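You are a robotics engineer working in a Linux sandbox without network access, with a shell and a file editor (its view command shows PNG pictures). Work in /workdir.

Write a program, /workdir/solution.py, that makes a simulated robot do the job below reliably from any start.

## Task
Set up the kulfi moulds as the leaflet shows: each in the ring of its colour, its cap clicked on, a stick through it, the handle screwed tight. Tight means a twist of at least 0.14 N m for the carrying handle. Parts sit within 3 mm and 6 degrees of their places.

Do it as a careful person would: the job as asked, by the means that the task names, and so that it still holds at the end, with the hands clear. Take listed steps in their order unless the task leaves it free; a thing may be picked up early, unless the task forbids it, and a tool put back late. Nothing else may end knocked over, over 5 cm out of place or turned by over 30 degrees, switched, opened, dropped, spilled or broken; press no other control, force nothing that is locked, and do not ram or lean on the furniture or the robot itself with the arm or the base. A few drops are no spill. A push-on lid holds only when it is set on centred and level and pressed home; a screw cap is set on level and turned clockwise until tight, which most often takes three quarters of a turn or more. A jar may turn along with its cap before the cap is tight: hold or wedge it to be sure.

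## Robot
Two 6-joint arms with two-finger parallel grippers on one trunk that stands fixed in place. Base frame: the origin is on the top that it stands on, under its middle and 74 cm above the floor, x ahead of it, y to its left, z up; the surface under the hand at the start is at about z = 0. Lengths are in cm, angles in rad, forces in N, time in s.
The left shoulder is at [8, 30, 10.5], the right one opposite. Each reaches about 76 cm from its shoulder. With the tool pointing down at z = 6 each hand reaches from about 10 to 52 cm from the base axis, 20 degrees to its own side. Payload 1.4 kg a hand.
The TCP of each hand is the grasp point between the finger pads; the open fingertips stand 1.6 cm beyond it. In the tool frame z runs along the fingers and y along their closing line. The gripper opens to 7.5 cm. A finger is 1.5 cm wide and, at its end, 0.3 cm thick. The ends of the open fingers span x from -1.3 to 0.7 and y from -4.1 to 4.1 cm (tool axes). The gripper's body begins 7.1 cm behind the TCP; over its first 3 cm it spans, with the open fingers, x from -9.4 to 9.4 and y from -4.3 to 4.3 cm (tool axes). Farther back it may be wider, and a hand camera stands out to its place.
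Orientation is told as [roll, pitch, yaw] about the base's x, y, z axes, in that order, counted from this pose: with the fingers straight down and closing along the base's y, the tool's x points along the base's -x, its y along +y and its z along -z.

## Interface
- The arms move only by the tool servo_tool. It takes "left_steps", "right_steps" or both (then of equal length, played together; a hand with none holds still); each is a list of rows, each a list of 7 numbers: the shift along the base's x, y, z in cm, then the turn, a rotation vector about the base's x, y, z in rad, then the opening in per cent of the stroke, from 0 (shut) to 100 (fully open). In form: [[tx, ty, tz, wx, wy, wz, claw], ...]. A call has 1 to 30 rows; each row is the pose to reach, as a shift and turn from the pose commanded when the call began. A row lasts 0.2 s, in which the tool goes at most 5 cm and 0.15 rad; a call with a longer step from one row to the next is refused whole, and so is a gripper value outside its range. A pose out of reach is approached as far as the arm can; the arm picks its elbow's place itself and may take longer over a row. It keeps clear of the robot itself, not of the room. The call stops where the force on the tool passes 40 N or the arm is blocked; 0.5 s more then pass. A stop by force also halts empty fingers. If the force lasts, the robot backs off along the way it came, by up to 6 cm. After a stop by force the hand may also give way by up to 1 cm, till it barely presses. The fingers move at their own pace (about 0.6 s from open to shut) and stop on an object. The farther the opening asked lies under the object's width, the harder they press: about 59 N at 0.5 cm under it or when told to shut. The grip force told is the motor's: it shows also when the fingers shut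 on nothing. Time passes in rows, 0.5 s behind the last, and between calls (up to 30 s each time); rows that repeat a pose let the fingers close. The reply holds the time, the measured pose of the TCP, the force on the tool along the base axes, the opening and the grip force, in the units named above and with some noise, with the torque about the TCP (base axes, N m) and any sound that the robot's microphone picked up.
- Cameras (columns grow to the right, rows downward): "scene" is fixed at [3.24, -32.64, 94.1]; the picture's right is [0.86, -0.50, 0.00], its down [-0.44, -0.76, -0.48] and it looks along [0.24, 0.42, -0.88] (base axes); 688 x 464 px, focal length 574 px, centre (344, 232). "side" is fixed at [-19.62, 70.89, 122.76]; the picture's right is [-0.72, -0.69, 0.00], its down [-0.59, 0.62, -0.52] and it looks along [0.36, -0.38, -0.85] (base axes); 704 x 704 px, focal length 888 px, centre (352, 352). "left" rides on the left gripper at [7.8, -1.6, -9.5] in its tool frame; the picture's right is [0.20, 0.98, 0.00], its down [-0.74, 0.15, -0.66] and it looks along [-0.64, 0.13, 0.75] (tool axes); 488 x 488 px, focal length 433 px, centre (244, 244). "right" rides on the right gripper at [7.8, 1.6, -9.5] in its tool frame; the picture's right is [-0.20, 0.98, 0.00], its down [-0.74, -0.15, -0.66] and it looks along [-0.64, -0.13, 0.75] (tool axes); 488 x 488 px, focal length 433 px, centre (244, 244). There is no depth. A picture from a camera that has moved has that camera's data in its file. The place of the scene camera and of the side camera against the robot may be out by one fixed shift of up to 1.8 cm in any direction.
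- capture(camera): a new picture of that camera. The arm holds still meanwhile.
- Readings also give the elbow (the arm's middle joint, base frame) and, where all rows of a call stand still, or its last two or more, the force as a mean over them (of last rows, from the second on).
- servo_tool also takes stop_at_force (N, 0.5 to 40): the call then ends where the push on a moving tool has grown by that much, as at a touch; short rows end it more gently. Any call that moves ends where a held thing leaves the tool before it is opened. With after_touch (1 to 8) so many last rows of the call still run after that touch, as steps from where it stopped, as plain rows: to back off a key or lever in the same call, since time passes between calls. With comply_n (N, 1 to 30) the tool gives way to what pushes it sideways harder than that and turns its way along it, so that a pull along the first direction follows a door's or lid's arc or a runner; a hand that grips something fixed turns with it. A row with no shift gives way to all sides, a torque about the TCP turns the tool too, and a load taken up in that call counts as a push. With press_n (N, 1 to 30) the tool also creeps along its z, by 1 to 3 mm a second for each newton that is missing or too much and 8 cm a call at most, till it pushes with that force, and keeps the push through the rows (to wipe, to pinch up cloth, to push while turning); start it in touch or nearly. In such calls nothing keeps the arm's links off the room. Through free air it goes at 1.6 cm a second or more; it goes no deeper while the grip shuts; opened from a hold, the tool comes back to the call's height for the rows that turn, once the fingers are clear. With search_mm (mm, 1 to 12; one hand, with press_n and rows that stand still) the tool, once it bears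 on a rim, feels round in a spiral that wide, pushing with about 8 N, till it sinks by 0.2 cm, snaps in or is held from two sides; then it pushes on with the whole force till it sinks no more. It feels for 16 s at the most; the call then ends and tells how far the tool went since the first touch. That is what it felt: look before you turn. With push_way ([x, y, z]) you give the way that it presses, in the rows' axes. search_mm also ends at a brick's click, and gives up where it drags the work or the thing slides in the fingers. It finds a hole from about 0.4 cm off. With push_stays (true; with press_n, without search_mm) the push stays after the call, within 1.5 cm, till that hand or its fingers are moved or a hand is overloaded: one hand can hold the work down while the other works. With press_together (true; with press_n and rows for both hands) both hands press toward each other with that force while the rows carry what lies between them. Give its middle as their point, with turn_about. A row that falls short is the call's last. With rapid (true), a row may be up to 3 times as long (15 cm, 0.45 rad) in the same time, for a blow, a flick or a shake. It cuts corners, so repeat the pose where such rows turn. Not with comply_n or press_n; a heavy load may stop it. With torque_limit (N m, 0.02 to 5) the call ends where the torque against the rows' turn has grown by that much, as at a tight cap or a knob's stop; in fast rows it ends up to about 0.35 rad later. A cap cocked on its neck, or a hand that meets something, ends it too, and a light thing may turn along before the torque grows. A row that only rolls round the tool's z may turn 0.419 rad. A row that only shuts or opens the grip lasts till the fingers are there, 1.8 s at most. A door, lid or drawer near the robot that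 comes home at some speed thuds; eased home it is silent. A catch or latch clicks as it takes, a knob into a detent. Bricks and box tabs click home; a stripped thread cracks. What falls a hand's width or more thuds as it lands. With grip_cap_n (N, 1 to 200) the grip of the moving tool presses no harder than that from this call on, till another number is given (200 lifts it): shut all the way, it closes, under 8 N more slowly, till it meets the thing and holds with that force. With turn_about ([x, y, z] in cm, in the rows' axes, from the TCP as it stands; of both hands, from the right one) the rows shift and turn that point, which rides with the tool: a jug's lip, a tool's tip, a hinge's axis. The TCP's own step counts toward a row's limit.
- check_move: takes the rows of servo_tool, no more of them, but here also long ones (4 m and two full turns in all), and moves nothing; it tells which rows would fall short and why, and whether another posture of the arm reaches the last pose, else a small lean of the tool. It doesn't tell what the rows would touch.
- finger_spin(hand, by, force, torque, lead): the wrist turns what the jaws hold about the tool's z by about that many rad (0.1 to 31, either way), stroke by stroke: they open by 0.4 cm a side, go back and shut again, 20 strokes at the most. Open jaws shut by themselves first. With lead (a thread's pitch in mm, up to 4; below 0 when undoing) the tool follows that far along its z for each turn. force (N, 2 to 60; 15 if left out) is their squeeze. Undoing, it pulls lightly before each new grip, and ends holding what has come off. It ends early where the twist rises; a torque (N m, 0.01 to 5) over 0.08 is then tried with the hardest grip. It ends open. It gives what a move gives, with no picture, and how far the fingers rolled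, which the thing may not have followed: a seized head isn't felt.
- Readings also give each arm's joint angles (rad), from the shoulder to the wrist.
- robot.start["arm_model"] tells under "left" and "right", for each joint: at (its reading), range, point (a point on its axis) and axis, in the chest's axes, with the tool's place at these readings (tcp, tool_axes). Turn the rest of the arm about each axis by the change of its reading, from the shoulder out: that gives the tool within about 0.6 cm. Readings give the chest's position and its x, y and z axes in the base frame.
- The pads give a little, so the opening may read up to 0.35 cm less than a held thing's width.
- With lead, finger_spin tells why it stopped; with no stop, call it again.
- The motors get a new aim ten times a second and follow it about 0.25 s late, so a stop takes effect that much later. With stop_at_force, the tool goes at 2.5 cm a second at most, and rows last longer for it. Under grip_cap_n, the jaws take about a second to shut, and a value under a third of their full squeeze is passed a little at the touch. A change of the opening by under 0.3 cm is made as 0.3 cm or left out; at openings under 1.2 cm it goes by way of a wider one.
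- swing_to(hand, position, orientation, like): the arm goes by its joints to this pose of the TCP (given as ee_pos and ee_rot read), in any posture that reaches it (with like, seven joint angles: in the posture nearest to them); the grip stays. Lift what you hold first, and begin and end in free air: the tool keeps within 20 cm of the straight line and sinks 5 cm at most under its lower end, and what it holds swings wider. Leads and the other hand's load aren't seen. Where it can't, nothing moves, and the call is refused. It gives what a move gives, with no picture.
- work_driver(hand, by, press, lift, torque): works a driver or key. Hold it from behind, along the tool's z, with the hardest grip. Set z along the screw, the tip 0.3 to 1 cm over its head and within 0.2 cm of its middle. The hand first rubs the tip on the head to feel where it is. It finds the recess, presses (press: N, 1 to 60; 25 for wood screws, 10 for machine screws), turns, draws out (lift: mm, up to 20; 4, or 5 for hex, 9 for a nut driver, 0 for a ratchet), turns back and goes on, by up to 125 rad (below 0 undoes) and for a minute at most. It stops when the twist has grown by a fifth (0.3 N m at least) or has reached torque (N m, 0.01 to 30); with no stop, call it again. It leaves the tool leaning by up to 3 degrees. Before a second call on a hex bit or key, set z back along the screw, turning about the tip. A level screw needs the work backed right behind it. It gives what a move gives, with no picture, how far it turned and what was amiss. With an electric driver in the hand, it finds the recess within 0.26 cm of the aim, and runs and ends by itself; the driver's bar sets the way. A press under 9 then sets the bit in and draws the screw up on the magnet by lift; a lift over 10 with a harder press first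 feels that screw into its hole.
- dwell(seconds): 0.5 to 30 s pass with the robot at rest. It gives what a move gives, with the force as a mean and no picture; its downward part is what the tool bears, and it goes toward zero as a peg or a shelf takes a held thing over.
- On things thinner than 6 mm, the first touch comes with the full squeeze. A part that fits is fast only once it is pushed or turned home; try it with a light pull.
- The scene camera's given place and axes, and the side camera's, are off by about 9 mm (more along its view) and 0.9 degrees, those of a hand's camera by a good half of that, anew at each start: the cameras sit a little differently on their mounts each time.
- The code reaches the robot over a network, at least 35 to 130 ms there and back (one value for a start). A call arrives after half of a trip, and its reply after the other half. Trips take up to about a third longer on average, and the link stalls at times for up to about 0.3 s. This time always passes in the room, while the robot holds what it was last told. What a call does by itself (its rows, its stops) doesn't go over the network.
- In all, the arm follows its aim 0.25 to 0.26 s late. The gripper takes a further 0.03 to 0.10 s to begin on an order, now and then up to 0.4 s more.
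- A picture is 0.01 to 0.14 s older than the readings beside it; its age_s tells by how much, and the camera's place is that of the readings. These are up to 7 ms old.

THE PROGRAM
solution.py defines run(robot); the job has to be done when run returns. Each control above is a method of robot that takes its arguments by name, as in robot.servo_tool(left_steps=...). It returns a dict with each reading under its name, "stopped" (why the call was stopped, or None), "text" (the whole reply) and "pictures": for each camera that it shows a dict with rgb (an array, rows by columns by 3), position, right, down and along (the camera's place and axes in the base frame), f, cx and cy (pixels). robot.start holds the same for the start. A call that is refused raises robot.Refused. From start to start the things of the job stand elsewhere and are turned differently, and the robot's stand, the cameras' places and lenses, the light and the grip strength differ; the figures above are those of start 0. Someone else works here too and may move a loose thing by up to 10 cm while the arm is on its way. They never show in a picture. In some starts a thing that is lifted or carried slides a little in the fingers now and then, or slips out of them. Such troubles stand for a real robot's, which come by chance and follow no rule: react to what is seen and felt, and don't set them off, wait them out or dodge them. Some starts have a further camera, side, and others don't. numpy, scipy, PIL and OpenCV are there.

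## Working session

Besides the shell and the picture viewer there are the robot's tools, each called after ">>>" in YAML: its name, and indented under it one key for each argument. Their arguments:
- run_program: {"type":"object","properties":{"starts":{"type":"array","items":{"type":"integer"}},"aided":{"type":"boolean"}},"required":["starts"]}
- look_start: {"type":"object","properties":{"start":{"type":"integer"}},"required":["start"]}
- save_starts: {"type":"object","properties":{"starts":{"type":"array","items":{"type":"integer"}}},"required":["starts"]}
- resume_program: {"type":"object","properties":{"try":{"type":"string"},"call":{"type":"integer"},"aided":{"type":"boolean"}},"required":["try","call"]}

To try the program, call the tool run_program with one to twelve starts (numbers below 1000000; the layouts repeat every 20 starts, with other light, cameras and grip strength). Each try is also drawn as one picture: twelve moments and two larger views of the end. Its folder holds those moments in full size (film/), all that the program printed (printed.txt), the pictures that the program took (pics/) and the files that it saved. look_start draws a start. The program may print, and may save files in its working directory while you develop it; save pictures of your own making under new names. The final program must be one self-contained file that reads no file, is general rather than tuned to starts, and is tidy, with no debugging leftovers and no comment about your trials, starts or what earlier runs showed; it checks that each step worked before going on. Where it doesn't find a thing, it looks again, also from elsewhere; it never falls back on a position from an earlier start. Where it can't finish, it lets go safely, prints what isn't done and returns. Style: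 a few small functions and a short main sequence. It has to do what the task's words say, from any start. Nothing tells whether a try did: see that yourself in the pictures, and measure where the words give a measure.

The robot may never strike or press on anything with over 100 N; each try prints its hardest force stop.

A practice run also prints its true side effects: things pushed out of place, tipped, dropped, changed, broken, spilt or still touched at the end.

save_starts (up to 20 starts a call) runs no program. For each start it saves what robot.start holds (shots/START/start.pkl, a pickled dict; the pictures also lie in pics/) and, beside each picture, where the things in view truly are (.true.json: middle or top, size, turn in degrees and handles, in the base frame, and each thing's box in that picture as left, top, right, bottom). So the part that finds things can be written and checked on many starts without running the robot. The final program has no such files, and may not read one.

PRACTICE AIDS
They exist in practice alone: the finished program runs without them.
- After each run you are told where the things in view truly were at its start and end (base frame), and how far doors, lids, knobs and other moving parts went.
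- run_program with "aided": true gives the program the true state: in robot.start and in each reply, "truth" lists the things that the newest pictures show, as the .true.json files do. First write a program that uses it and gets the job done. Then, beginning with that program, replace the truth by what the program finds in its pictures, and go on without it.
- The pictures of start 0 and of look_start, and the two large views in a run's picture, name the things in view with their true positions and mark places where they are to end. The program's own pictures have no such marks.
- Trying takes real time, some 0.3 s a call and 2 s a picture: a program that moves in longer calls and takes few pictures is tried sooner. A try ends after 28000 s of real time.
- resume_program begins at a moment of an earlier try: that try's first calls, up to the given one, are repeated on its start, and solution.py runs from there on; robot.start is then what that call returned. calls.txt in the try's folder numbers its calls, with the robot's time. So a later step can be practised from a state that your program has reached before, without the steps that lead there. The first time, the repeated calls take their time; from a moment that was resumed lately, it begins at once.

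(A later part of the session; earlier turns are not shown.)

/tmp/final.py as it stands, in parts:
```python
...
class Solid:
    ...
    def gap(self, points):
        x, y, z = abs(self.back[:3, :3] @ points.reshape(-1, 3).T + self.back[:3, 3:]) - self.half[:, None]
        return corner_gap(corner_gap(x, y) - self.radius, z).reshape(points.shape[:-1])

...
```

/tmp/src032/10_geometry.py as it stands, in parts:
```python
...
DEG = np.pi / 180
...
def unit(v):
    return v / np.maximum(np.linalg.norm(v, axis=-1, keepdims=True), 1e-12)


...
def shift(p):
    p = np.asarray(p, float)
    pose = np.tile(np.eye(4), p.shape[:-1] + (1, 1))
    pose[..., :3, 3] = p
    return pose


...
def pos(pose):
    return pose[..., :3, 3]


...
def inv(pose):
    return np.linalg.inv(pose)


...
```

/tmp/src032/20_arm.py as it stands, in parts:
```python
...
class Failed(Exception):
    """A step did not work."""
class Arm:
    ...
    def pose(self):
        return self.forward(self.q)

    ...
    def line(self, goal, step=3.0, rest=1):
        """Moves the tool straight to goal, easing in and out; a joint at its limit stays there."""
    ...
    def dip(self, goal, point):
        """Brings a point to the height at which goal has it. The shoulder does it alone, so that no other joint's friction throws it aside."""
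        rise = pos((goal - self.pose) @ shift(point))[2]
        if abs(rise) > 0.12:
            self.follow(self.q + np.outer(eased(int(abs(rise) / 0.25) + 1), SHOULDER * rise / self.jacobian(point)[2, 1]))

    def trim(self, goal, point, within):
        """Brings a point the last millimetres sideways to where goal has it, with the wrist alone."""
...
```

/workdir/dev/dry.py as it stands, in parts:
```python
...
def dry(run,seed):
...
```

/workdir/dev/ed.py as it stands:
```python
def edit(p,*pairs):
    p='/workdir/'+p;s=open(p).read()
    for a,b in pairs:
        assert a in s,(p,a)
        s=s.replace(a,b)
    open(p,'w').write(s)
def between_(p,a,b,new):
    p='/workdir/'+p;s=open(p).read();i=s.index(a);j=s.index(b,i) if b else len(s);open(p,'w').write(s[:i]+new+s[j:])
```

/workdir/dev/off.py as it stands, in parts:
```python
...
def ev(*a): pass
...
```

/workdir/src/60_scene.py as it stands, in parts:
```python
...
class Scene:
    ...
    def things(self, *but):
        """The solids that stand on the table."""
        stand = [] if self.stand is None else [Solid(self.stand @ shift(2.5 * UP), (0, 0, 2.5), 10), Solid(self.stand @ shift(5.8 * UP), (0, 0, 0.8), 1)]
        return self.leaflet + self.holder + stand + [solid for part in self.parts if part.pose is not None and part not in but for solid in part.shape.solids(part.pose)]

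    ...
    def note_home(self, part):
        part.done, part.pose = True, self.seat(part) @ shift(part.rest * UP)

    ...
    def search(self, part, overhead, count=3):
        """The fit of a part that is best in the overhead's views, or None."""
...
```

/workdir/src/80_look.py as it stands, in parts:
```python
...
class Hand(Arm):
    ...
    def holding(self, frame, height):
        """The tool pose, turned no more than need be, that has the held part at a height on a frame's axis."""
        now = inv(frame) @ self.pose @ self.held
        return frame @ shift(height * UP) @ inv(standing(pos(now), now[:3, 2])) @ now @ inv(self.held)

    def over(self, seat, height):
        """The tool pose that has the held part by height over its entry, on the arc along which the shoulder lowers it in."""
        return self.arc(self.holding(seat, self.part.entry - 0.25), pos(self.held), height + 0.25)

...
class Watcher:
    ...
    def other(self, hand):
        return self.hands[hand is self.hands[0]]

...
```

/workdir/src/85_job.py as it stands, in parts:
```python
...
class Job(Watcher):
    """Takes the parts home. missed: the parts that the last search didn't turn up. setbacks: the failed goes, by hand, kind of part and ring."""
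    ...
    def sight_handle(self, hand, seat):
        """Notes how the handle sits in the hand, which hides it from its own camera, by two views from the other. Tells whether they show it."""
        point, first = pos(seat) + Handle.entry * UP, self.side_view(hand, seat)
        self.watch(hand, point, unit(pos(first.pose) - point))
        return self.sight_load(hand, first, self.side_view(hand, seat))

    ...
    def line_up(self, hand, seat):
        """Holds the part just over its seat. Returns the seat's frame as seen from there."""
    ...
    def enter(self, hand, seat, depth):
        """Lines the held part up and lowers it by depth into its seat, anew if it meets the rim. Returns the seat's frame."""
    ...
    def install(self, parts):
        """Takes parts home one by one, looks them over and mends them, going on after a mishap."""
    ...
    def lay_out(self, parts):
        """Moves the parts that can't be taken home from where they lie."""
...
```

```bash
cd /workdir && for r in 50 54 59 62 63 66 67 72 75 77 78; do echo "== $r $(grep -a ' cpu ' runs/032_start$r/events.txt)"; grep -a -E 'FAILED|##' runs/032_start$r/events.txt | grep -v -E "snap|click|torque grew" | sed -E 's/^c[0-9]+ p[0-9]+ //' | cut -c1-110 | head -14; done; cat /tmp/da.txt /tmp/db.txt
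```

```text
== 50 c1458 p225 t2429 cpu 241 MB 273
t293 ## stopped in row 10 (left hand): the force on the tool passed its limit at 40 N (the readings are from a
t293 FAILED the left arm was stopped: stopped in row 10 (left hand): the force on the tool passed its limit at
t294 ## None ['stops so far: 1, the hardest at 40 N']
t301 ## None ['stops so far: 1, the hardest at 40 N']
t305 ## None ['stops so far: 1, the hardest at 40 N']
t306 ## None ['stops so far: 1, the hardest at 40 N']
t308 ## None ['stops so far: 1, the hardest at 40 N']
t309 ## None ['stops so far: 1, the hardest at 40 N']
t310 ## None ['stops so far: 1, the hardest at 40 N']
t311 ## None ['stops so far: 1, the hardest at 40 N']
t312 ## None ['stops so far: 1, the hardest at 40 N']
t313 ## None ['stops so far: 1, the hardest at 40 N']
t316 ## None ['stops so far: 1, the hardest at 40 N']
t318 ## None ['stops so far: 1, the hardest at 40 N']
== 54 c1162 p205 t2071 cpu 154 MB 260
t739 ## None ["left hand out of reach, approached as far as the arm can: row 3 (row 3: the arm would meet the 
t740 ## None ["left hand out of reach, approached as far as the arm can: row 1 (row 1: the arm would meet the 
t740 FAILED the left arm was stopped: out of reach
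t968 FAILED no clear way for the arm
t1043 FAILED the white cap doesn't go in
== 59 c1126 p238 t2147 cpu 136 MB 309
== 62 c853 p149 t1409 cpu 71 MB 253
t551 FAILED the green mould doesn't go in
t665 ## None ["left hand out of reach, approached as far as the arm can: row 4 (row 4: the arm would meet the 
t666 ## None ["left hand out of reach, approached as far as the arm can: row 1 (row 1: the arm would meet the 
t667 ## None ["left hand out of reach, approached as far as the arm can: row 1 (row 1: the arm would meet the 
t667 ## None ["left hand out of reach, approached as far as the arm can: row 1 (row 1: the arm would meet the 
t668 ## None ["left hand out of reach, approached as far as the arm can: row 1 (row 1: the arm would meet the 
t671 FAILED something is in the way of taking the yellow cap
t1003 FAILED the white cap doesn't go in
t1385 FAILED no clear way for the arm
t1385 FAILED no clear way for the arm
t1392 ## None ["left hand out of reach, approached as far as the arm can: row 27 (row 27: the arm can't take t
t1392 FAILED the left arm was stopped: out of reach
t1392 FAILED no clear way for the arm
t1392 FAILED no clear way for the arm
== 63 c1001 p180 t1832 cpu 106 MB 275
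t901 ## stopped in row 7 (left hand): the held thing left the tool; the commanded pose is now the measured one
t901 FAILED the left arm was stopped: stopped in row 7 (left hand): the held thing left the tool; the commande
t901 FAILED the left hand hasn't got the green cap
== 66 c1238 p237 t2366 cpu 339 MB 287
t427 ## stopped in row 6 (left hand): the held thing left the tool; the commanded pose is now the measured one
t427 FAILED the left arm was stopped: stopped in row 6 (left hand): the held thing left the tool; the commande
t427 FAILED the left hand hasn't got the orange mould
t587 ## stopped in row 7 (left hand): the held thing left the tool; the commanded pose is now the measured one
t587 FAILED the left arm was stopped: stopped in row 7 (left hand): the held thing left the tool; the commande
t587 FAILED the left hand hasn't got the yellow mould
t1020 ## stopped in row 7 (right hand): the held thing left the tool; the commanded pose is now the measured o
t1020 FAILED the right arm was stopped: stopped in row 7 (right hand): the held thing left the tool; the comma
t1020 FAILED the right hand hasn't got the green cap
t1106 FAILED something is in the way of taking the green cap
t2247 ## stopped in row 9 (left hand): the held thing left the tool; the commanded pose is now the measured on
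t2247 FAILED the left arm was stopped: stopped in row 9 (left hand): the held thing left the tool; the command
== 67 c1405 p377 t2650 cpu 101 MB 352
t982 ## None ["left hand out of reach, approached as far as the arm can: row 3 (row 3: the arm would meet the 
t982 FAILED the left arm was stopped: out of reach
t1178 FAILED the white cap doesn't go in
t1252 FAILED the white cap doesn't go in
t1751 FAILED the orange cap doesn't lie about
t1992 FAILED the orange cap doesn't lie about
t2230 FAILED the orange cap doesn't lie about
== 72 c959 p171 t1679 cpu 87 MB 293
t602 ## stopped in row 26 (left hand): the held thing left the tool; the commanded pose is now the measured on
t602 FAILED the left arm was stopped: stopped in row 26 (left hand): the held thing left the tool; the command
t602 FAILED the left hand hasn't got the orange cap
t602 FAILED the left hand hasn't got the orange cap
t1119 FAILED no clear way for the arm
== 75 c1363 p364 t2650 cpu 309 MB 319
t703 ## None ["left hand out of reach, approached as far as the arm can: row 3 (row 3: the arm would meet the 
t704 ## None ["left hand out of reach, approached as far as the arm can: row 1 (row 1: the arm would meet the 
t704 FAILED the left arm was stopped: out of reach
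t712 ## None ["left hand out of reach, approached as far as the arm can: row 4 (row 4: the arm would meet the 
t713 ## None ["left hand out of reach, approached as far as the arm can: row 1 (row 1: the arm would meet the 
t713 FAILED the left arm was stopped: out of reach
t767 ## None ["left hand out of reach, approached as far as the arm can: row 4 (row 4: the arm would meet the 
t768 ## None ["left hand out of reach, approached as far as the arm can: row 3 (row 3: the arm would meet the 
t1656 FAILED the left hand hasn't got the handle
t1828 FAILED the left hand hasn't got the handle
t2015 FAILED the left hand hasn't got the handle
t2246 FAILED the left hand hasn't got the handle
t2477 FAILED the right hand hasn't got the handle
== 77 c292 p66 t526 cpu 26 MB 262
t418 ## None ["left hand out of reach, approached as far as the arm can: row 1 (row 1: the arm would meet the 
t418 FAILED the left arm was stopped: out of reach
t421 ## None ["left hand out of reach, approached as far as the arm can: row 1 (row 1: the arm would meet the 
t422 ## None ["left hand out of reach, approached as far as the arm can: row 1 (row 1: the arm would meet the 
t422 FAILED the left arm was stopped: out of reach
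t434 ## None ["left hand out of reach, approached as far as the arm can: row 2 (row 2: the arm would meet the 
t434 FAILED the left arm was stopped: out of reach
t446 ## None ["left hand out of reach, approached as far as the arm can: row 1 (row 1: the arm would meet the 
t446 ## None ["left hand out of reach, approached as far as the arm can: row 1 (row 1: the arm would meet the 
t446 FAILED the left arm was stopped: out of reach
t450 ## None ["left hand out of reach, approached as far as the arm can: row 1 (row 1: the arm would meet the 
t450 ## None ["left hand out of reach, approached as far as the arm can: row 1 (row 1: the arm would meet the 
t450 FAILED the left arm was stopped: out of reach
t464 ## None ["left hand out of reach, approached as far as the arm can: row 3 (row 3: the arm would meet the 
== 78 c1247 p299 t2652 cpu 129 MB 279
t1118 FAILED the orange stick has turned in the fingers
t1187 FAILED the white stick has turned in the fingers
t1520 FAILED the orange stick has turned in the fingers
t1661 FAILED the orange stick has turned in the fingers
t1738 FAILED the orange stick has turned in the fingers
t1810 FAILED the orange stick has turned in the fingers
t1856 FAILED the orange stick can't be taken as planned
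t1872 FAILED something is in the way of taking the orange stick
t1910 FAILED the orange stick can't be taken as planned
t1939 FAILED the left hand can't get a view of the orange stick
t2020 FAILED the left hand can't get a view of the orange stick
t2085 FAILED the left hand can't get a view of the orange stick
t2102 FAILED the orange stick can't be taken as planned
t2165 FAILED the orange stick isn't where it was
029_start40 0 [33. 21.] OK 23 mv 1131 s cpu 32 {'other': 4} near other 3.6; near other 3.5; near other 3.4
031_start41 0 [ 33. -19.] OK 21 mv 1085 s cpu 26 {} F:no clear way for the arm<measure/sight_handle/watch>
029_start22 0 [33. 11.] OK 22 mv 1104 s cpu 23 {'other': 2} near other 2.8; near other 2.9
031_start48 0 [33. 21.] OK 21 mv 1041 s cpu 24 {'other': 1} near other 3.5
029_start49 0 [28. 21.] OK 21 mv 1076 s cpu 22 {} F:no clear way for the arm<carry_out/bring_home/watch>
031_start51 0 [28. 21.] OK 21 mv 1053 s cpu 26 {} F:no clear way for the arm<carry_out/bring_home/watch>
```

```bash
cd /workdir && for r in 54 62 67; do echo "== $r"; awk '/\.take white cap/{f=1} f{print} /let_go/{if(f&&n++>=0&&g)exit} /\.take white cap/{g=1}' runs/032_start$r/events.txt | grep -v -E 'settle|stand f|ready|enter' | cut -c1-120 | head -42; done
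```

```text
== 54
c569 p108 t986 .take white cap right cost 4.8 tilt 12 w 4.97 held [-0.51  0.    1.56]
c571 p109 t990 fit CAP white f0.98 s0.67 n102 [ 0.08 -0.09 -0.02] [ 0.2  0.4 -0. ]
c571 p109 t990 fit Mould.top white f0.98 s0.70 n66 [-0.11 -0.13  0.01] [ 0.1  1.1 -0. ]
c571 p109 t990 .find_seat [ 1.06  0.56  1.01  1.32  0.13 -0.46] tilt 14
c580 p110 t999 fit CAP white f0.98 s0.65 n102 [0.02 0.02 0.  ] [-0.1 -0.2  0. ]
c580 p110 t999 fit CAP white f0.89 s0.43 n95 [ 1.14  0.16 -0.76] [-0.4  6.2 -0.2]
c580 p110 t999 fit CAP white f0.89 s0.43 n95 [ 0.95  0.16 -0.94] [-0.3 -2.7 -0.2]
c580 p110 t999 fit CAP white f0.98 s0.40 n102 [ 0.81  0.14 -0.37] [-0.2  2.2 -0. ]
c580 p110 t999 fit CAP white f0.98 s0.40 n108 [0.64 0.11 0.29] [-0.2  6.1  0. ]
c580 p110 t999 fit CAP white f0.98 s0.65 n102 [0.27 0.02 0.03] [-0.1  8.8  0. ]
c580 p110 t999 fit CAP white f0.98 s0.65 n102 [0.02 0.02 0.  ] [-0.1 -0.2  0. ]
c580 p110 t999 fit CAP white f0.98 s0.65 n102 [-0.24  0.02  0.02] [-0.1 -9.2  0. ]
c580 p110 t999 fit CAP white f0.98 s0.44 n104 [-0.46  0.01  0.33] [ -0.5 -11.4   0.2]
c580 p110 t999 fit CAP white f0.98 s0.42 n89 [-0.14  0.03 -0.98] [-0.7  5.9  0.7]
c580 p110 t999 fit CAP white f0.98 s0.33 n96 [-0.18 -0.05  0.06] [ 0.3  0.9 -0.3]
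c580 p110 t999 fit CAP white f0.99 s0.29 n63 [ 0.14  0.04 -0.26] [ 0.1  2.3 -0.2]
c580 p110 t999 fit Mould.top white f0.96 s0.74 n57 [-0.01 -0.05  0.  ] [-0.1  0.   0. ]
c580 p110 t999 miss [0.03 0.09] 1.68 [ 0.98 -0.37]
c585 p110 t1008 dipped [0.08 0.16 9.59] [-1.8 -3.3  4. ]
c592 p111 t1016 fit CAP white f0.98 s0.68 n102 [-0.01  0.02  0.02] [-0.1  0.3  0. ]
c592 p111 t1016 fit Mould.top white f0.89 s0.73 n56 [0.02 0.02 0.  ] [ 0.1 -0.  -0. ]
c592 p111 t1016 miss [-0.09 -0.13] 1.81 [ 0.27 -0.58]
c595 p112 t1018 fit CAP white f0.98 s0.67 n102 [ 0.03  0.   -0.03] [-0.  -0.2  0. ]
c595 p112 t1018 fit Mould.top white f0.96 s0.70 n57 [0.03 0.01 0.  ] [ 0.1 -0.1  0. ]
c595 p112 t1018 miss [ 0.03 -0.03] 1.82 [ 0.45 -0.77]
c601 p112 t1027 dipped [0.04 0.01 9.48] [-2.2 -3.5  4.1]
c607 p113 t1034 fit CAP white f0.98 s0.72 n102 [-0.06 -0.02  0.  ] [ 0.4  1.7 -0.1]
c607 p113 t1034 fit Mould.top white f0.91 s0.69 n56 [0.01 0.01 0.  ] [-0.3  0.1  0. ]
c607 p113 t1034 miss [-0.09 -0.08] 1.66 [-1.12 -1.06]
c612 p113 t1041 dipped [0.07 0.24 9.6 ] [-3.3 -4.2  3.5]
c613 p113 t1043 FAILED the white cap doesn't go in
c623 p117 t1066 fit Mould.top white f0.97 s0.69 n203 [-0.06 -0.35  0.01] [-2.8  1.1 -0. ]
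c623 p117 t1066 fit Mould.top white f0.97 s0.69 n203 [-0.06 -0.35  0.01] [-2.8  1.1 -0. ]
c623 p117 t1066 fit Mould.top white f0.97 s0.69 n203 [-0.06 -0.35  0.01] [-2.8  1.1 -0. ]
c623 p117 t1066 inspect white mould 0.69 0.97 [ 0.11  0.08 -0.  ]
c625 p118 t1073 fit CAP white f0.98 s0.69 n102 [ 0.02 -0.01  0.05] [-0.2  0.3  0.1]
c625 p118 t1073 fit Mould.top white f0.98 s0.71 n71 [-0.03 -0.02  0.  ] [ 0.3  0.3 -0. ]
c625 p118 t1073 .find_seat [ 1.05  0.56  1.01  1.34  0.2  -0.64] tilt 16
c632 p119 t1080 fit CAP white f0.98 s0.71 n102 [ 0.02 -0.03 -0.02] [ 0.2 -0.3 -0.1]
c632 p119 t1080 fit Mould.top white f0.96 s0.72 n56 [0.07 0.1  0.  ] [ 1.1 -0.7  0. ]
c632 p119 t1080 miss [ 0.01 -0.06] 1.63 [-0.45  0.34]
c639 p119 t1089 dipped [-0.14 -0.18  9.  ] [-1.4 -1.6  0.9]
== 62
c578 p100 t940 .take white cap right cost 7.0 tilt 6 w 5.01 held [-0.31  0.    1.41]
c580 p101 t944 fit CAP white f0.98 s0.76 n104 [-0.06 -0.1   0.03] [ 0.2 -0.1 -0. ]
c580 p101 t944 fit Mould.top white f0.98 s0.82 n57 [ 0.15 -0.02  0.  ] [-0.2 -1.   0. ]
c580 p101 t944 .find_seat [ 1.12  0.67  0.84  1.47  0.12 -0.73] tilt 7
c588 p102 t953 fit CAP white f0.98 s0.76 n104 [0.01 0.05 0.03] [-0.  0.  0.]
c588 p102 t953 fit Mould.top white f0.97 s0.77 n45 [ 0.02 -0.03  0.  ] [-0.1 -0.2  0. ]
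c588 p102 t953 miss [ 0.01 -0.09] 1.63 [-0.17 -0.81]
c595 p102 t962 dipped [-0.    0.14  9.44] [-1.9 -2.9  2.6]
c601 p103 t969 fit CAP white f0.98 s0.77 n104 [0.02 0.02 0.01] [-0.   0.3  0. ]
c601 p103 t969 fit Mould.top white f0.97 s0.80 n43 [ 0.04 -0.02  0.  ] [-0.3 -0.2  0. ]
c601 p103 t969 miss [-0.06 -0.04] 1.46 [-0.47 -0.92]
c608 p103 t979 dipped [-0.07  0.2   9.46] [-1.8 -4.9  3.7]
c616 p104 t988 fit CAP white f0.98 s0.77 n104 [-0.04  0.   -0.02] [-0.1  0.1  0. ]
c616 p104 t988 fit Mould.top white f0.95 s0.74 n33 [ 0.04 -0.04  0.  ] [-0.7 -0.   0. ]
c616 p104 t988 miss [-0.22 -0.48] 1.64 [-1.78 -0.75]
c619 p105 t991 fit CAP white f0.98 s0.76 n104 [ 0.05 -0.02  0.01] [ 0.1 -0.1 -0. ]
c619 p105 t991 fit Mould.top white f0.97 s0.81 n46 [ 0.04 -0.02  0.  ] [-0.5 -0.1  0. ]
c619 p105 t991 miss [-0.   -0.01] 1.56 [-0.53 -1.36]
c626 p105 t1001 dipped [-0.03  0.25  9.47] [-0.9 -3.1  4.1]
c627 p105 t1003 FAILED the white cap doesn't go in
c637 p109 t1024 fit Mould.top white f0.69 s0.82 n199 [0.01 0.02 0.13] [-0.1 -0.5  0. ]
c637 p109 t1024 fit Mould.top white f0.69 s0.82 n199 [0.01 0.02 0.13] [-0.1 -0.5  0. ]
c637 p109 t1024 fit Mould.top white f0.69 s0.82 n199 [0.01 0.02 0.13] [-0.1 -0.5  0. ]
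c637 p109 t1024 fit Mould.top white f0.69 s0.82 n199 [0.01 0.02 0.13] [-0.1 -0.5  0. ]
c637 p109 t1024 inspect white mould 0.82 0.69 [-0.06  0.03  0.13]
c639 p110 t1031 fit CAP white f0.98 s0.73 n104 [-0.02 -0.01  0.01] [-0.  -0.2  0. ]
c639 p110 t1031 fit Mould.top white f0.98 s0.75 n61 [-0.07 -0.07  0.  ] [-0.3  0.8 -0. ]
c639 p110 t1031 .find_seat [ 1.13  0.69  0.82  1.46  0.1  -0.55] tilt 6
c646 p111 t1038 fit CAP white f0.98 s0.76 n103 [-0.03  0.02  0.01] [-0.   0.3  0. ]
c646 p111 t1038 fit Mould.top white f0.97 s0.85 n48 [0.01 0.02 0.  ] [ 0.1  0.  -0. ]
c646 p111 t1038 miss [-0.11  0.16] 1.24 [-0.01 -0.83]
c652 p112 t1044 fit CAP white f0.98 s0.77 n103 [ 0.03  0.02 -0.01] [-0.1 -0.1  0. ]
c652 p112 t1044 fit Mould.top white f0.97 s0.80 n48 [0.01 0.03 0.  ] [ 0.2  0.  -0. ]
c652 p112 t1044 miss [-0.06  0.03] 1.51 [-0.2  -0.93]
c658 p112 t1052 dipped [-0.02 -0.09  9.  ] [-1.8 -2.2 -0.7]
c659 p112 t1054 press [-0.12 -0.    8.76] [-0.5 -2.6  2.8]
c660 p112 t1055 press [-0.17 -0.01  8.64] [-2.6 -3.5  7.9]
c661 p112 t1057 press [-0.16  0.06  8.54] [-1.7 -1.1 13.6]
c662 p112 t1058 ## None ['heard: snap']
c662 p112 t1058 press [-0.2   0.13  8.35] [-2.2 -2.1 18.1]
c665 p112 t1062 .let_go
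== 67
c564 p149 t1107 .take white cap right cost 6.0 tilt 41 w 4.98 held [-0.72  0.    1.77]
c566 p150 t1113 fit CAP white f0.98 s0.70 n104 [ 0.02 -0.04 -0.05] [-0.  -0.1  0. ]
c566 p150 t1113 fit Mould.top white f0.95 s0.65 n58 [ 0.05 -0.    0.  ] [-0.2 -0.4  0. ]
c566 p150 t1113 .find_seat [0.93 0.62 0.98 1.12 0.01 0.06] tilt 25
c571 p151 t1117 fit CAP white f0.98 s0.72 n104 [-0.    0.08  0.02] [-0.1 -0.1  0. ]
c571 p151 t1117 fit Mould.top white f0.96 s0.60 n61 [-0.16 -0.24  0.  ] [-0.6  1.  -0. ]
c571 p151 t1117 miss [-0.31  0.19] 1.53 [1.73 1.06]
c576 p152 t1121 fit CAP white f0.98 s0.71 n104 [ 0.01 -0.04 -0.02] [ 0.   0.1 -0. ]
c576 p152 t1121 fit Mould.top white f0.97 s0.63 n63 [-0.09  0.05 -0.  ] [ 0.9  0.5 -0. ]
c576 p152 t1121 miss [-0.07  0.24] 1.62 [1.28 1.05]
c581 p153 t1126 fit CAP white f0.98 s0.71 n104 [ 0.01  0.   -0.  ] [ 0.1  0.  -0.1]
c581 p153 t1126 fit Mould.top white f0.97 s0.65 n64 [-0.21 -0.03  0.  ] [ 0.6  1.  -0. ]
c581 p153 t1126 miss [-0.08  0.28] 1.65 [1.39 0.25]
c585 p154 t1129 fit CAP white f0.98 s0.71 n104 [-0.02  0.03  0.03] [-0.1 -0.2  0. ]
c585 p154 t1129 fit Mould.top white f0.97 s0.69 n62 [-0.18 -0.05  0.01] [ 0.   0.6 -0. ]
c585 p154 t1129 miss [0.   0.07] 1.64 [ 1.15 -0.88]
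c592 p154 t1138 dipped [0.15 0.19 9.39] [-3.3 -3.8  2.5]
c598 p155 t1144 fit CAP white f0.97 s0.75 n99 [ 0.01 -0.   -0.01] [-0.6  3.   0.3]
c598 p155 t1144 fit Mould.top white f0.97 s0.64 n64 [-0.25 -0.13  0.01] [-0.1  0.1  0. ]
c598 p155 t1144 miss [-0.06 -0.13] 1.89 [-1.09  1.19]
c605 p155 t1153 dipped [0.12 0.1  9.44] [-4.9 -5.4  3.5]
c612 p156 t1161 fit CAP white f0.96 s0.75 n99 [-0.   -0.04 -0.  ] [ 0.2 -0.3 -0.1]
c612 p156 t1161 fit Mould.top white f0.95 s0.71 n56 [ 0.11  0.07 -0.  ] [ 0.7 -1.1 -0. ]
c612 p156 t1161 miss [-0.14 -0.11] 1.26 [-0.14  1.71]
c620 p157 t1168 fit CAP white f0.97 s0.78 n99 [-0.01  0.   -0.02] [ 0.1 -0.1 -0. ]
c620 p157 t1168 fit Mould.top white f0.92 s0.65 n59 [ 0.03 -0.02  0.  ] [ 0.1 -0.5  0. ]
c620 p157 t1168 miss [ 0.01 -0.04] 1.24 [0.27 1.69]
c626 p157 t1176 dipped [ 0.04 -0.    9.2 ] [-4.4 -3.3  1.2]
c627 p157 t1178 FAILED the white cap doesn't go in
c636 p161 t1193 fit Mould.top white f0.60 s0.78 n99 [-0.54 -0.23 -0.38] [-2.1  3.7  0. ]
c636 p161 t1193 fit Mould.top white f0.60 s0.78 n99 [-0.54 -0.23 -0.38] [-2.1  3.7  0. ]
c636 p161 t1193 fit Mould.top white f0.60 s0.78 n99 [-0.54 -0.23 -0.38] [-2.1  3.7  0. ]
c636 p161 t1193 inspect white mould 0.78 0.6 [ 0.03  0.09 -0.4 ]
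c638 p162 t1198 fit CAP white f0.96 s0.77 n99 [-0.01  0.02 -0.  ] [ 0.2  0.3 -0.1]
c638 p162 t1198 fit Mould.top white f0.98 s0.63 n74 [ 0.02 -0.1   0.01] [ 0.1 -0.5  0. ]
c638 p162 t1198 .find_seat [0.93 0.64 0.94 1.12 0.01 0.04] tilt 26
c645 p163 t1204 fit CAP white f0.96 s0.76 n99 [0.02 0.01 0.02] [-0.1  0.2  0.1]
c645 p163 t1204 fit Mould.top white f0.94 s0.68 n59 [-0.09 -0.12 -0.  ] [ 0.5 -0.6 -0. ]
c645 p163 t1204 miss [-0.02 -0.04] 1.33 [1.1  0.49]
c652 p163 t1214 dipped [ 0.   -0.07  9.38] [-2.  -2.   1.4]
c661 p164 t1224 fit CAP white f0.96 s0.78 n99 [ 0.   -0.03  0.01] [-0.  -0.1  0. ]
c661 p164 t1224 fit Mould.top white f0.96 s0.56 n65 [ 0.05  0.08 -0.  ] [ 0.9 -0.5 -0. ]
```

```bash
cd /workdir && cat > dev/t_capstat.py <<'E'
import re,glob,numpy as np
np.set_printoptions(precision=2,suppress=True,linewidth=200)
def vec(s): return np.array(re.search(r'\[([^\]]*)\]',s).group(1).split(),float)
R=[]
for f in sorted(glob.glob('/workdir/runs/03[12]*/events.txt')):
    cur=None
    for l in open(f):
        m=re.search(r'\.take (\w+) (\w+) (left|right)',l)
        if m: cur=(m.group(1),m.group(2),m.group(3));n=0
        if '.let_go' in l: cur=None
        if not cur or cur[1]!='cap': continue
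        if '.find_seat' in l: q=vec(l);tl=int(l.split()[-1])
        if ' ready ' in l: r=vec(l)
        if ' dipped ' in l:
            d=vec(l);c,s=np.cos(q[0]),np.sin(q[0]);M=np.array([[c,s],[-s,c]]);n+=1
            R.append((f[-16:-11],cur[0],cur[2],n,q,tl,M@r[:2],r[2],M@d[:2],d[2]))
ok=np.array([r[9]<9.2 for r in R]);first=np.array([r[3]==1 for r in R])
print(len(R),ok[first].mean(),ok[~first].mean())
for r in R:
    if r[9]>=9.2 or r[3]>1: print(*r[:4],r[4],r[5],r[6],r[7],r[8],r[9],'OK' if r[9]<9.2 else '')
A=np.array([np.r_[r[6],r[8]] for r in R]);print(A[ok].mean(0),A[ok].std(0),A[~ok].mean(0),A[~ok].std(0))
reach=np.array([r[4][1] for r in R])
for lo,hi in((-1,0),(0,.25),(.25,.45),(.45,1.5)): m=first&(reach>lo)&(reach<=hi);print(lo,hi,m.sum(),ok[m].mean().round(2),A[m&ok].mean(0))
for c in 'pink blue orange white yellow green'.split(): m=first&np.array([r[1]==c for r in R]);print(c,m.sum(),ok[m].mean().round(2),reach[m].mean().round(2))
E
python3 dev/t_capstat.py; cat /tmp/da.txt /tmp/db.txt
```

```text
118 0.90625 0.4090909090909091
art43 yellow right 1 [0.89 0.56 1.01 1.48 0.24 1.9 ] 13 [-0.05  0.03] 9.99 [0.11 0.14] 9.37 
art43 yellow right 2 [0.89 0.56 1.01 1.48 0.24 1.9 ] 13 [-0.05  0.03] 9.92 [0.26 0.13] 9.28 
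art43 yellow right 3 [0.89 0.56 1.01 1.48 0.24 1.9 ] 13 [-0.05  0.03] 10.42 [-0.06 -0.01] 9.07 OK
art44 orange left 1 [-0.3   0.01  1.67  1.35 -0.11  0.76] 6 [ 0.12 -0.05] 9.88 [-0.11 -0.14] 9.27 
art44 orange left 2 [-0.3   0.01  1.67  1.35 -0.11  0.76] 6 [ 0.05 -0.06] 9.78 [-0.2  -0.03] 9.03 OK
art51 blue left 1 [-0.12  0.16  1.66  1.52  0.01  0.06] 12 [ 0.05 -0.03] 9.96 [-0.38  0.  ] 9.2 
art51 blue left 2 [-0.12  0.16  1.66  1.52  0.01  0.06] 12 [ 0.05 -0.06] 9.82 [-0.29  0.2 ] 9.2 
art51 blue left 3 [-0.12  0.16  1.66  1.52  0.01  0.06] 12 [-0.12 -0.02] 9.99 [-0.22  0.  ] 9.12 OK
art54 white right 1 [ 1.06  0.56  1.01  1.32  0.13 -0.46] 14 [-0.01  0.05] 10.03 [0.18 0.01] 9.59 
art54 white right 2 [ 1.06  0.56  1.01  1.32  0.13 -0.46] 14 [-0.   -0.01] 10.14 [ 0.03 -0.03] 9.48 
art54 white right 3 [ 1.06  0.56  1.01  1.32  0.13 -0.46] 14 [0.03 0.01] 10.12 [0.24 0.06] 9.6 
art54 white right 4 [ 1.05  0.56  1.01  1.34  0.2  -0.64] 16 [-0.04  0.02] 9.97 [-0.23  0.03] 9.0 OK
art59 green right 1 [ 1.02  0.65  0.92  1.07 -0.21  0.53] 31 [-0.07  0.02] 10.33 [ 0.17 -0.04] 9.45 
art59 green right 2 [ 1.02  0.65  0.92  1.07 -0.21  0.53] 31 [-0.17  0.07] 10.11 [0.08 0.11] 9.43 
art59 green right 3 [ 1.02  0.65  0.92  1.07 -0.21  0.53] 31 [-0.1   0.03] 9.79 [-0.17  0.15] 8.87 OK
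art62 white right 1 [ 1.12  0.67  0.84  1.47  0.12 -0.73] 7 [-0.07  0.02] 9.85 [0.13 0.06] 9.44 
art62 white right 2 [ 1.12  0.67  0.84  1.47  0.12 -0.73] 7 [0.19 0.02] 9.83 [0.15 0.15] 9.46 
art62 white right 3 [ 1.12  0.67  0.84  1.47  0.12 -0.73] 7 [0.36 0.01] 9.76 [0.21 0.14] 9.47 
art62 white right 4 [ 1.13  0.69  0.82  1.46  0.1  -0.55] 6 [ 0.07 -0.03] 10.05 [-0.09 -0.02] 9.0 OK
art63 blue left 1 [-0.28 -0.08  1.76  1.37  0.   -0.08] 6 [ 0.03 -0.03] 9.81 [ 0.1  -0.22] 9.34 
art63 blue left 2 [-0.28 -0.08  1.76  1.37  0.   -0.08] 6 [-0.02  0.02] 9.83 [-0.03  0.02] 8.94 OK
art67 white right 1 [0.93 0.62 0.98 1.12 0.01 0.06] 25 [0.05 0.03] 9.68 [ 0.24 -0.01] 9.39 
art67 white right 2 [0.93 0.62 0.98 1.12 0.01 0.06] 25 [ 0.01 -0.01] 9.96 [ 0.15 -0.04] 9.44 
art67 white right 3 [0.93 0.62 0.98 1.12 0.01 0.06] 25 [-0.01  0.04] 9.88 [ 0.02 -0.03] 9.2 
art67 white right 4 [0.93 0.64 0.94 1.12 0.01 0.04] 26 [-0.12  0.06] 10.59 [-0.06 -0.04] 9.38 
art67 white right 5 [0.93 0.64 0.94 1.12 0.01 0.04] 26 [-0.14  0.04] 10.07 [ 0.07 -0.04] 9.3 
art67 white right 6 [0.93 0.64 0.94 1.12 0.01 0.04] 26 [0.02 0.2 ] 10.77 [0.22 0.2 ] 9.57 
art67 white right 7 [0.93 0.66 0.89 1.14 0.02 0.05] 27 [0.01 0.02] 10.09 [-0.05 -0.07] 9.32 
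art67 white right 8 [0.93 0.66 0.89 1.14 0.02 0.05] 27 [ 0.01 -0.01] 9.51 [-0.04 -0.02] 8.81 OK
art72 green right 1 [ 1.22  0.73  0.8   1.12 -0.17  0.31] 31 [ 0.02 -0.02] 9.93 [ 0.34 -0.03] 9.33 
art72 green right 2 [ 1.22  0.73  0.8   1.12 -0.17  0.31] 31 [-0.03  0.01] 10.12 [-0.12 -0.05] 8.95 OK
[-0.01 -0.01 -0.02 -0.01] [0.07 0.04 0.13 0.11] [0.01 0.02 0.08 0.02] [0.11 0.05 0.17 0.11]
-1 0 26 0.96 [ 0.01 -0.01  0.02 -0.01]
0 0.25 41 0.95 [-0.   -0.02  0.   -0.  ]
0.25 0.45 14 1.0 [-0.04  0.02 -0.06  0.  ]
0.45 1.5 15 0.6 [-0.03  0.02 -0.09 -0.06]
pink 16 1.0 0.18
blue 16 0.88 0.1
orange 16 0.94 -0.03
white 16 0.81 0.11
yellow 16 0.94 0.25
green 16 0.88 0.38
029_start40 0 [33. 21.] OK 23 mv 1131 s cpu 32 {'other': 4} near other 3.6; near other 3.5; near other 3.4
031_start41 0 [ 33. -19.] OK 21 mv 1085 s cpu 26 {} F:no clear way for the arm<measure/sight_handle/watch>
029_start22 0 [33. 11.] OK 22 mv 1104 s cpu 23 {'other': 2} near other 2.8; near other 2.9
031_start43 0 [28. 16.] OK 22 mv 1110 s cpu 21 {} handle/l12>
031_start44 0 [38. 20.] OK 22 mv 1107 s cpu 23 {} 
031_start48 0 [33. 21.] OK 21 mv 1041 s cpu 24 {'other': 1} near other 3.5
029_start49 0 [28. 21.] OK 21 mv 1076 s cpu 22 {} F:no clear way for the arm<carry_out/bring_home/watch>
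031_start51 0 [28. 21.] OK 21 mv 1053 s cpu 26 {} F:no clear way for the arm<carry_out/bring_home/watch>
031_start52 0 [31. 15.] OK 21 mv 1054 s cpu 19 {} 
029_start33 0 [28. 21.] OK 20 mv 1032 s cpu 20 {} F:no clear way for the arm<carry_out/bring_home/watch>
```

```bash
cd /workdir && python3 - <<'E'
exec(open('dev/ed.py').read())
between_('src/85_job.py','    def enter(self','    def let_go','''    def enter(self, hand, seat, depth):
        """Lines the held part up and lowers it by depth into its seat, anew if it meets the rim. Returns the seat's frame.

        A stretched arm tends to land a wide part beyond its aim, so it aims short; after a miss it aims the other way.
        """
        part = hand.part
        amends = np.clip(0.15 - 0.5 * hand.q[1], -0.12, 0) * unit(pos(seat - hand.base) * [1, 1, 0])
        for _ in range(3):
            seat, foot = self.line_up(hand, seat), pos(hand.held)
            aim = seat if part.thin else shift(amends) @ seat
            hand.dip(hand.over(aim, 0.45), foot)
            hand.trim(hand.over(aim, pos(inv(seat) @ hand.pose @ hand.held)[2] - part.entry), foot, 0.05)
            ev("ready", pos(inv(seat) @ hand.pose @ hand.held), hand.force)
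            for _ in range(2):
                hand.dip(hand.over(aim, -0.6), foot)
            ev("dipped", pos(inv(seat) @ hand.pose @ hand.held), hand.force)
            if depth > 0.6:
                hand.line(hand.holding(seat, part.entry - depth), 0.25)
            ev("enter", pos(inv(seat) @ hand.pose @ hand.held), hand.force)
            if pos(inv(seat) @ hand.pose @ hand.held)[2] < part.entry - max(depth / 2, depth - 0.55):
                return seat
            amends = (amends - 0.8 * pos(hand.pose @ hand.held - seat) * [1, 1, 0]).clip(-0.18, 0.18)
            hand.dip(hand.over(seat, part.gap), foot)
        raise Failed(f"the {part} doesn't go in")

''')
E
cat > dev/t_pair.py <<'E'
import sys;B=sys.argv[1:];sys.argv=['x']
exec(open('/workdir/dev/dry.py').read())
_w=Job.watch
def watch(self,hand,point,*across):
    r=_w(self,hand,point,*across)
    if hand.part is self.scene.handle:
        o=self.other(hand);w=pos(o.pose@o.camera.mount)-point
        rays=point+unit(w)*np.arange(3,16,.5)[:,None];hid=min(s.gap(rays).min() for s in self.scene.things(hand.part))
        sys.stdout.write(f'   {hand.side[0]} {w.round()} {np.arccos(unit(w)@across[0])/DEG:.0f} hid {hid:.1f};')
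Job.watch=watch
def assemble(job):
    sc=job.scene
    for p in sc.moulds: sc.note_home(p)
    job.lay_out([sc.handle])
    for p in sc.caps: sc.note_home(p)
    for k,p in enumerate(sc.sticks): p.ring=k;sc.note_home(p)
    job.install([sc.handle])
    sys.stdout.write('\n')
for a in B:
    run,_,seed=a.partition(':');dry(run,int(seed or 0))
E
sleep 100; cat /tmp/da.txt /tmp/db.txt | tail -12
```

```text
031_start44 0 [38. 20.] OK 22 mv 1107 s cpu 23 {} 
029_start45 0 [33. 11.] OK 25 mv 1188 s cpu 30 {} 
031_start46 0 [33. 11.] OK 24 mv 1185 s cpu 29 {} 
029_start27 0 [30. 16.] OK 23 mv 1137 s cpu 28 {} 
031_start48 0 [33. 21.] OK 21 mv 1041 s cpu 24 {'other': 1} near other 3.5
029_start49 0 [28. 21.] OK 21 mv 1076 s cpu 22 {} F:no clear way for the arm<carry_out/bring_home/watch>
031_start51 0 [28. 21.] OK 21 mv 1053 s cpu 26 {} F:no clear way for the arm<carry_out/bring_home/watch>
031_start52 0 [31. 15.] OK 21 mv 1054 s cpu 19 {} 
029_start33 0 [28. 21.] OK 20 mv 1032 s cpu 20 {} F:no clear way for the arm<carry_out/bring_home/watch>
029_start55 0 [28. 16.] OK 22 mv 1054 s cpu 24 {} 
031_start56 0 [31. 12.] OK 24 mv 1186 s cpu 26 {'other': 2} near other 3.1; near other 3.2
031_start57 0 [35. 15.] OK 23 mv 1112 s cpu 27 {} 
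```

```bash
cd /workdir && export OMP_NUM_THREADS=1 OPENBLAS_NUM_THREADS=1; (python3 dev/t_pair.py 032_start50 032_start54 032_start59 032_start62 032_start63 032_start66 029_start40 031_start41 029_start22 031_start43 > /tmp/p1.txt 2>&1 &); python3 dev/t_pair.py 032_start72 032_start75 032_start77 032_start78 031_start44 029_start45 031_start46 029_start27 031_start48 029_start49 031_start56 > /tmp/p2.txt 2>&1; sleep 5; cat /tmp/p1.txt /tmp/p2.txt | cut -c1-260
```

```text
   r [-15.  26.   9.] 100 hid 1.0;   r [-26.  -1.   5.] 60 hid 1.1;   r [-12.  21.  20.] 63 hid 1.4;   r [-26.  -1.   5.] 63 hid 1.1;
032_start50 0 [ 33. -19.] OK 2 mv 316 s cpu 4 {} 
   l [-13. -22.   7.] 100 hid 1.0;   l [-26.   1.   5.] 60 hid 1.1;   l [-12. -23.   5.] 63 hid 1.1;   l [-26.   1.   5.] 63 hid 1.1;
032_start54 0 [33. 11.] OK 2 mv 316 s cpu 4 {} 
032_start59 incomplete
   l [-13. -22.   7.] 90 hid 1.0;   l [ 13. -22.   7.] 57 hid 1.0;   l [-15. -19.  29.] 64 hid 1.8;   l [ 13. -22.   7.] 64 hid 1.0;
032_start62 0 [33. 11.] OK 2 mv 296 s cpu 3 {} 
   l [-15. -26.  22.] 90 hid 1.5;   l [ 13. -22.   7.] 56 hid 1.0;   l [-15. -19.  29.] 64 hid 1.8;   l [ 13. -22.   7.] 64 hid 1.0;
032_start63 0 [28. 16.] OK 2 mv 312 s cpu 3 {} handle/l10>
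   l [-14. -25.  14.] 90 hid 1.0;   l [-26.   1.   5.] 60 hid 1.1;   l [-12. -23.   5.] 63 hid 1.1;   l [-24.  -6.  29.] 55 hid 1.5;
032_start66 0 [33. 11.] OK 2 mv 296 s cpu 3 {} 
   l [-14. -25.  14.] 81 hid 1.0;   l [ 15. -21.   6.] 61 hid 0.7;   l [-15. -19.  29.] 69 hid 1.8;   l [ 15. -21.   6.] 69 hid 0.7;
029_start40 0 [33. 21.] OK 2 mv 288 s cpu 2 {} 
   l [-13. -22.   7.] 119 hid 0.8;   l [-28.  -6.  14.] 45 hid -0.2;   l [-13. -22.   7.] 46 hid 0.8;   l [-23.  -4.  22.] 50 hid 1.1;
031_start41 0 [ 33. -19.] OK 2 mv 276 s cpu 2 {} F:no clear way for the arm<sight_handle/watch/watch>
   l [-15. -26.  22.] 90 hid 1.5;   l [-26.   1.   5.] 61 hid 1.1;   l [-15. -27.   6.] 63 hid 1.1;   l [-22.  -8.  39.] 58 hid 2.0;
029_start22 0 [33. 11.] OK 2 mv 306 s cpu 3 {} 
   l [-13. -22.   7.] 90 hid 1.0;   l [ 13. -22.   7.] 57 hid 1.0;   l [-27.  -5.  26.] 93 hid 1.2;   l [ 13. -22.   7.] 93 hid 1.0;
031_start43 0 [28. 16.] OK 2 mv 310 s cpu 3 {} handle/l12>
   l [-13. -22.   7.] 90 hid 1.0;   l [ 13. -22.   7.] 57 hid 1.0;   l [-27.  -5.  26.] 93 hid 1.2;   l [ 13. -22.   7.] 93 hid 1.0;
032_start72 0 [31. 15.] OK 2 mv 305 s cpu 3 {} 
   l [-15. -26.  22.] 98 hid 1.5;   l [ 13. -22.   7.] 56 hid 1.0;   l [-14. -22.   5.] 60 hid 1.1;   l [ 13. -22.   7.] 60 hid 1.0;
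032_start75 0 [28. 16.] OK 2 mv 301 s cpu 4 {} 
   l [-13. -28.  22.] 94 hid 1.2;   l [-31.  -5.   6.] 56 hid 1.2;   l [-11. -29.   6.] 59 hid 1.2;   l [-31.  -5.   6.] 59 hid 1.2;
032_start77 0 [35. 15.] OK 2 mv 279 s cpu 2 {} 
032_start78 incomplete
   l [-13. -28.  22.] 86 hid 1.3;   l [-26.  -5.   5.] 56 hid 0.5;   l [-12. -23.   5.] 51 hid 1.3;   l [-28.  -8.  34.] 55 hid 1.6;
031_start44 0 [38. 20.] OK 2 mv 306 s cpu 3 {} 
   l [-14. -25.  14.] 90 hid 1.0;   l [ 13. -22.   7.] 56 hid 1.0;   l [-15. -19.  29.] 64 hid 1.8;   l [ 13. -22.   7.] 64 hid 1.0;
029_start45 0 [33. 11.] OK 2 mv 302 s cpu 3 {} 
   l [-13. -22.   7.] 90 hid 1.0;   l [-26.   1.   5.] 60 hid 1.1;   l [-12. -23.   5.] 63 hid 1.1;   l [-27.  -5.  26.] 56 hid 1.2;
031_start46 0 [33. 11.] OK 2 mv 299 s cpu 3 {} 
   l [-23. -20.  22.] 74 hid 1.3;   l [  4. -26.   5.] 58 hid 1.3;   l [-19. -15.  20.] 61 hid 1.4;   l [  4. -26.   5.] 61 hid 1.3;
029_start27 0 [30. 16.] OK 2 mv 310 s cpu 5 {} 
   l [-15. -26.   9.] 100 hid 0.9;   l [ 15. -21.   6.] 62 hid 0.7;   l [-14. -22.   5.] 65 hid 1.1;   l [-27.  -5.  26.] 53 hid 1.2;
031_start48 0 [33. 21.] OK 2 mv 315 s cpu 4 {} 
   l [-14. -25.  14.] 90 hid 1.0;   l [ 13. -22.   7.] 56 hid 1.0;   l [-27.  -5.  26.] 93 hid 1.2;   l [ 13. -22.   7.] 93 hid 1.0;
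029_start49 0 [28. 21.] OK 2 mv 288 s cpu 2 {} 
   l [-20. -16.   7.] 80 hid 0.9;   l [  5. -25.   6.] 58 hid 1.0;   l [-19. -15.  20.] 61 hid 1.3;   l [  4. -26.   5.] 61 hid 1.2;
031_start56 0 [31. 12.] OK 2 mv 292 s cpu 2 {} 
```

```bash
cd /workdir && python3 - <<'E'
exec(open('dev/ed.py').read())
edit('src/85_job.py',('''        self.watch(hand, point, unit(pos(first.pose) - point))
''','''        self.watch(hand, point, unit(pos(first.pose) - point), [0.65, 0, 0])     # from behind, it is white on the white leaflet
'''))
E
export OMP_NUM_THREADS=1 OPENBLAS_NUM_THREADS=1; (python3 dev/t_survey.py 032_start50 032_start54 032_start59 032_start62 032_start63 031_start43 031_start44 > /tmp/p1.txt 2>&1; python3 dev/t_pair.py 032_start50 032_start54 032_start66 029_start22 >> /tmp/p1.txt 2>&1 ) & python3 dev/t_survey.py 032_start66 032_start72 032_start75 032_start77 032_start78 031_start46 031_start48 > /tmp/p2.txt 2>&1;  python3 dev/t_pair.py 032_start77 031_start44 031_start46 031_start41 >> /tmp/p2.txt 2>&1; wait; cat /tmp/p1.txt /tmp/p2.txt | cut -c1-260
```

```text
032_start50 green mou 0.57 e-1.0 | white mou 0.70 e-1.0 next 0.45 [51. -6.] | white cap 0.76 e-1.0 next 0.26 | handle 0.84 e-1.0 next 0.11 9
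032_start54 blue moul 0.57 e-1.0 | orange mo 0.56 e-1.0 | white mou 0.67 e-1.0 next 0.45 [53. 25.] | white cap 0.70 e-1.0 next 0.30 | handle 0.62 e-1.0 next 0.48 [38. 29.] 9
032_start59 blue moul 0.59 e-1.0 | orange ca 0.34 e-1.0 | white mou 0.58 e-1.0 next 0.39 [48. 15.] | white cap 0.58 e-1.0 next 0.36 | handle 0.60 e-1.0 next 0.30 9
032_start62 white mou 0.67 e-1.0 next 0.44 [52. 24.] | white cap 0.70 e-1.0 next 0.36 | handle 0.79 e-1.0 next 0.15 9
032_start63 blue moul 0.58 e-1.0 | orange ca 0.51 e-1.0 | white mou 0.67 e-1.0 next 0.47 [45. 17.] | white cap 0.72 e-1.0 next 0.30 | handle 0.74 e-1.0 next 0.46 [34. 22.] 10
031_start43 blue moul 0.56 e0.4 | yellow mo 0.60 e0.2 | white mou 0.63 e0.2 next 0.41 [47. 18.] | white cap 0.68 e-1.0 next 0.30 | handle 0.63 e-1.0 next 0.43 [36. 22.] 9
031_start44 blue moul 0.49 e0.5 | white mou 0.62 e0.5 next 0.41 [52. 29.] | white cap 0.67 e-1.0 next 0.24 | handle 0.74 e-1.0 next 0.36 8
   r [-15.  26.   9.] 100 hid 1.0;   r [14. 22.  5.] 60 hid 1.1;   r [-12.  21.  20.] 61 hid 1.4;   r [14. 22.  5.] 61 hid 1.1;
032_start50 0 [ 33. -19.] OK 2 mv 323 s cpu 4 {} 
   l [-13. -22.   7.] 100 hid 1.0;   l [ 13. -22.   7.] 57 hid 1.0;   l [-15. -19.  29.] 64 hid 1.8;   l [ 13. -22.   7.] 64 hid 1.0;
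032_start54 0 [33. 11.] OK 2 mv 311 s cpu 3 {} 
   l [-14. -25.  14.] 90 hid 1.0;   l [ 11. -23.   7.] 53 hid 0.6;   l [-15. -19.  29.] 62 hid 1.8;   l [ 13. -27.   9.] 62 hid 0.6;
032_start66 0 [33. 11.] OK 2 mv 300 s cpu 3 {} 
   l [-15. -26.  22.] 90 hid 1.5;   l [ 13. -22.   7.] 56 hid 1.0;   l [-15. -19.  29.] 64 hid 1.8;   l [ 13. -22.   7.] 64 hid 1.0;
029_start22 0 [33. 11.] OK 2 mv 296 s cpu 3 {} 
032_start66 white mou 0.80 e-1.0 next 0.45 [53. 26.] | white cap 0.67 e-1.0 next 0.39 [53. -5.] | handle 0.75 e-1.0 next 0.62 [43. 36.] 10
032_start72 white mou 0.70 e-1.0 next 0.40 [52. 14.] | white cap 0.77 e-1.0 next 0.26 | handle 0.77 e-1.0 next 0.24 10
032_start75 white mou 0.67 e-1.0 next 0.46 [48. 22.] | white cap 0.67 e-1.0 next 0.29 | handle 0.72 e-1.0 next 0.38 [37. 24.] 10
032_start77 white mou 0.61 e-1.0 next 0.42 [50. 29.] | white cap 0.63 e-1.0 next 0.22 | handle 0.65 e-1.0 next 0.50 [32. 40.] 10
032_start78 orange ca 0.51 e-1.0 | white mou 0.74 e-1.0 next 0.42 [47. 37.] | white cap 0.61 e-1.0 next 0.31 | handle 0.65 e-1.0 next 0.15 8
031_start46 blue moul 0.58 e0.3 | green mou 0.56 e0.9 | blue cap 0.46 e-1.0 | white mou 0.78 e0.0 next 0.42 [52. 25.] | white cap 0.62 e-1.0 next 0.32 | handle 0.67 e-1.0 next 0.39 [42. 37.] 9
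031_start48 white mou 0.75 e0.2 next 0.38 [52. 16.] | white cap 0.74 e-1.0 next 0.25 | handle 0.78 e-1.0 next 0.44 [43. 28.] 9
   l [-13. -28.  22.] 94 hid 1.2;   l [-31.  -5.   6.] 56 hid 1.2;   l [ -8. -23.  20.] 61 hid 1.3;   l [-31.  -5.   6.] 61 hid 1.2;
032_start77 0 [35. 15.] OK 2 mv 286 s cpu 2 {} 
   l [-13. -28.  22.] 86 hid 1.3;   l [ 13. -27.   9.] 50 hid 0.4;   l [-15. -19.  29.] 62 hid 1.7;   l [-12. -23.   5.] 40 hid 1.3;
031_start44 0 [38. 20.] OK 2 mv 300 s cpu 2 {} 
   l [-13. -22.   7.] 90 hid 1.0;   l [-27.  -5.  26.] 49 hid 1.2;   l [-12. -23.   5.] 56 hid 1.1;   l [-16. -10.  32.] 54 hid 1.7;
031_start46 0 [33. 11.] OK 2 mv 294 s cpu 3 {} 
   l [-13. -22.   7.] 119 hid 0.8;   l [-28.  -6.  14.] 45 hid -0.2;   l [-13. -22.   7.] 46 hid 0.8;   l [-23.  -4.  22.] 50 hid 1.1;
031_start41 0 [ 33. -19.] OK 2 mv 280 s cpu 2 {} F:no clear way for the arm<sight_handle/watch/watch>
```

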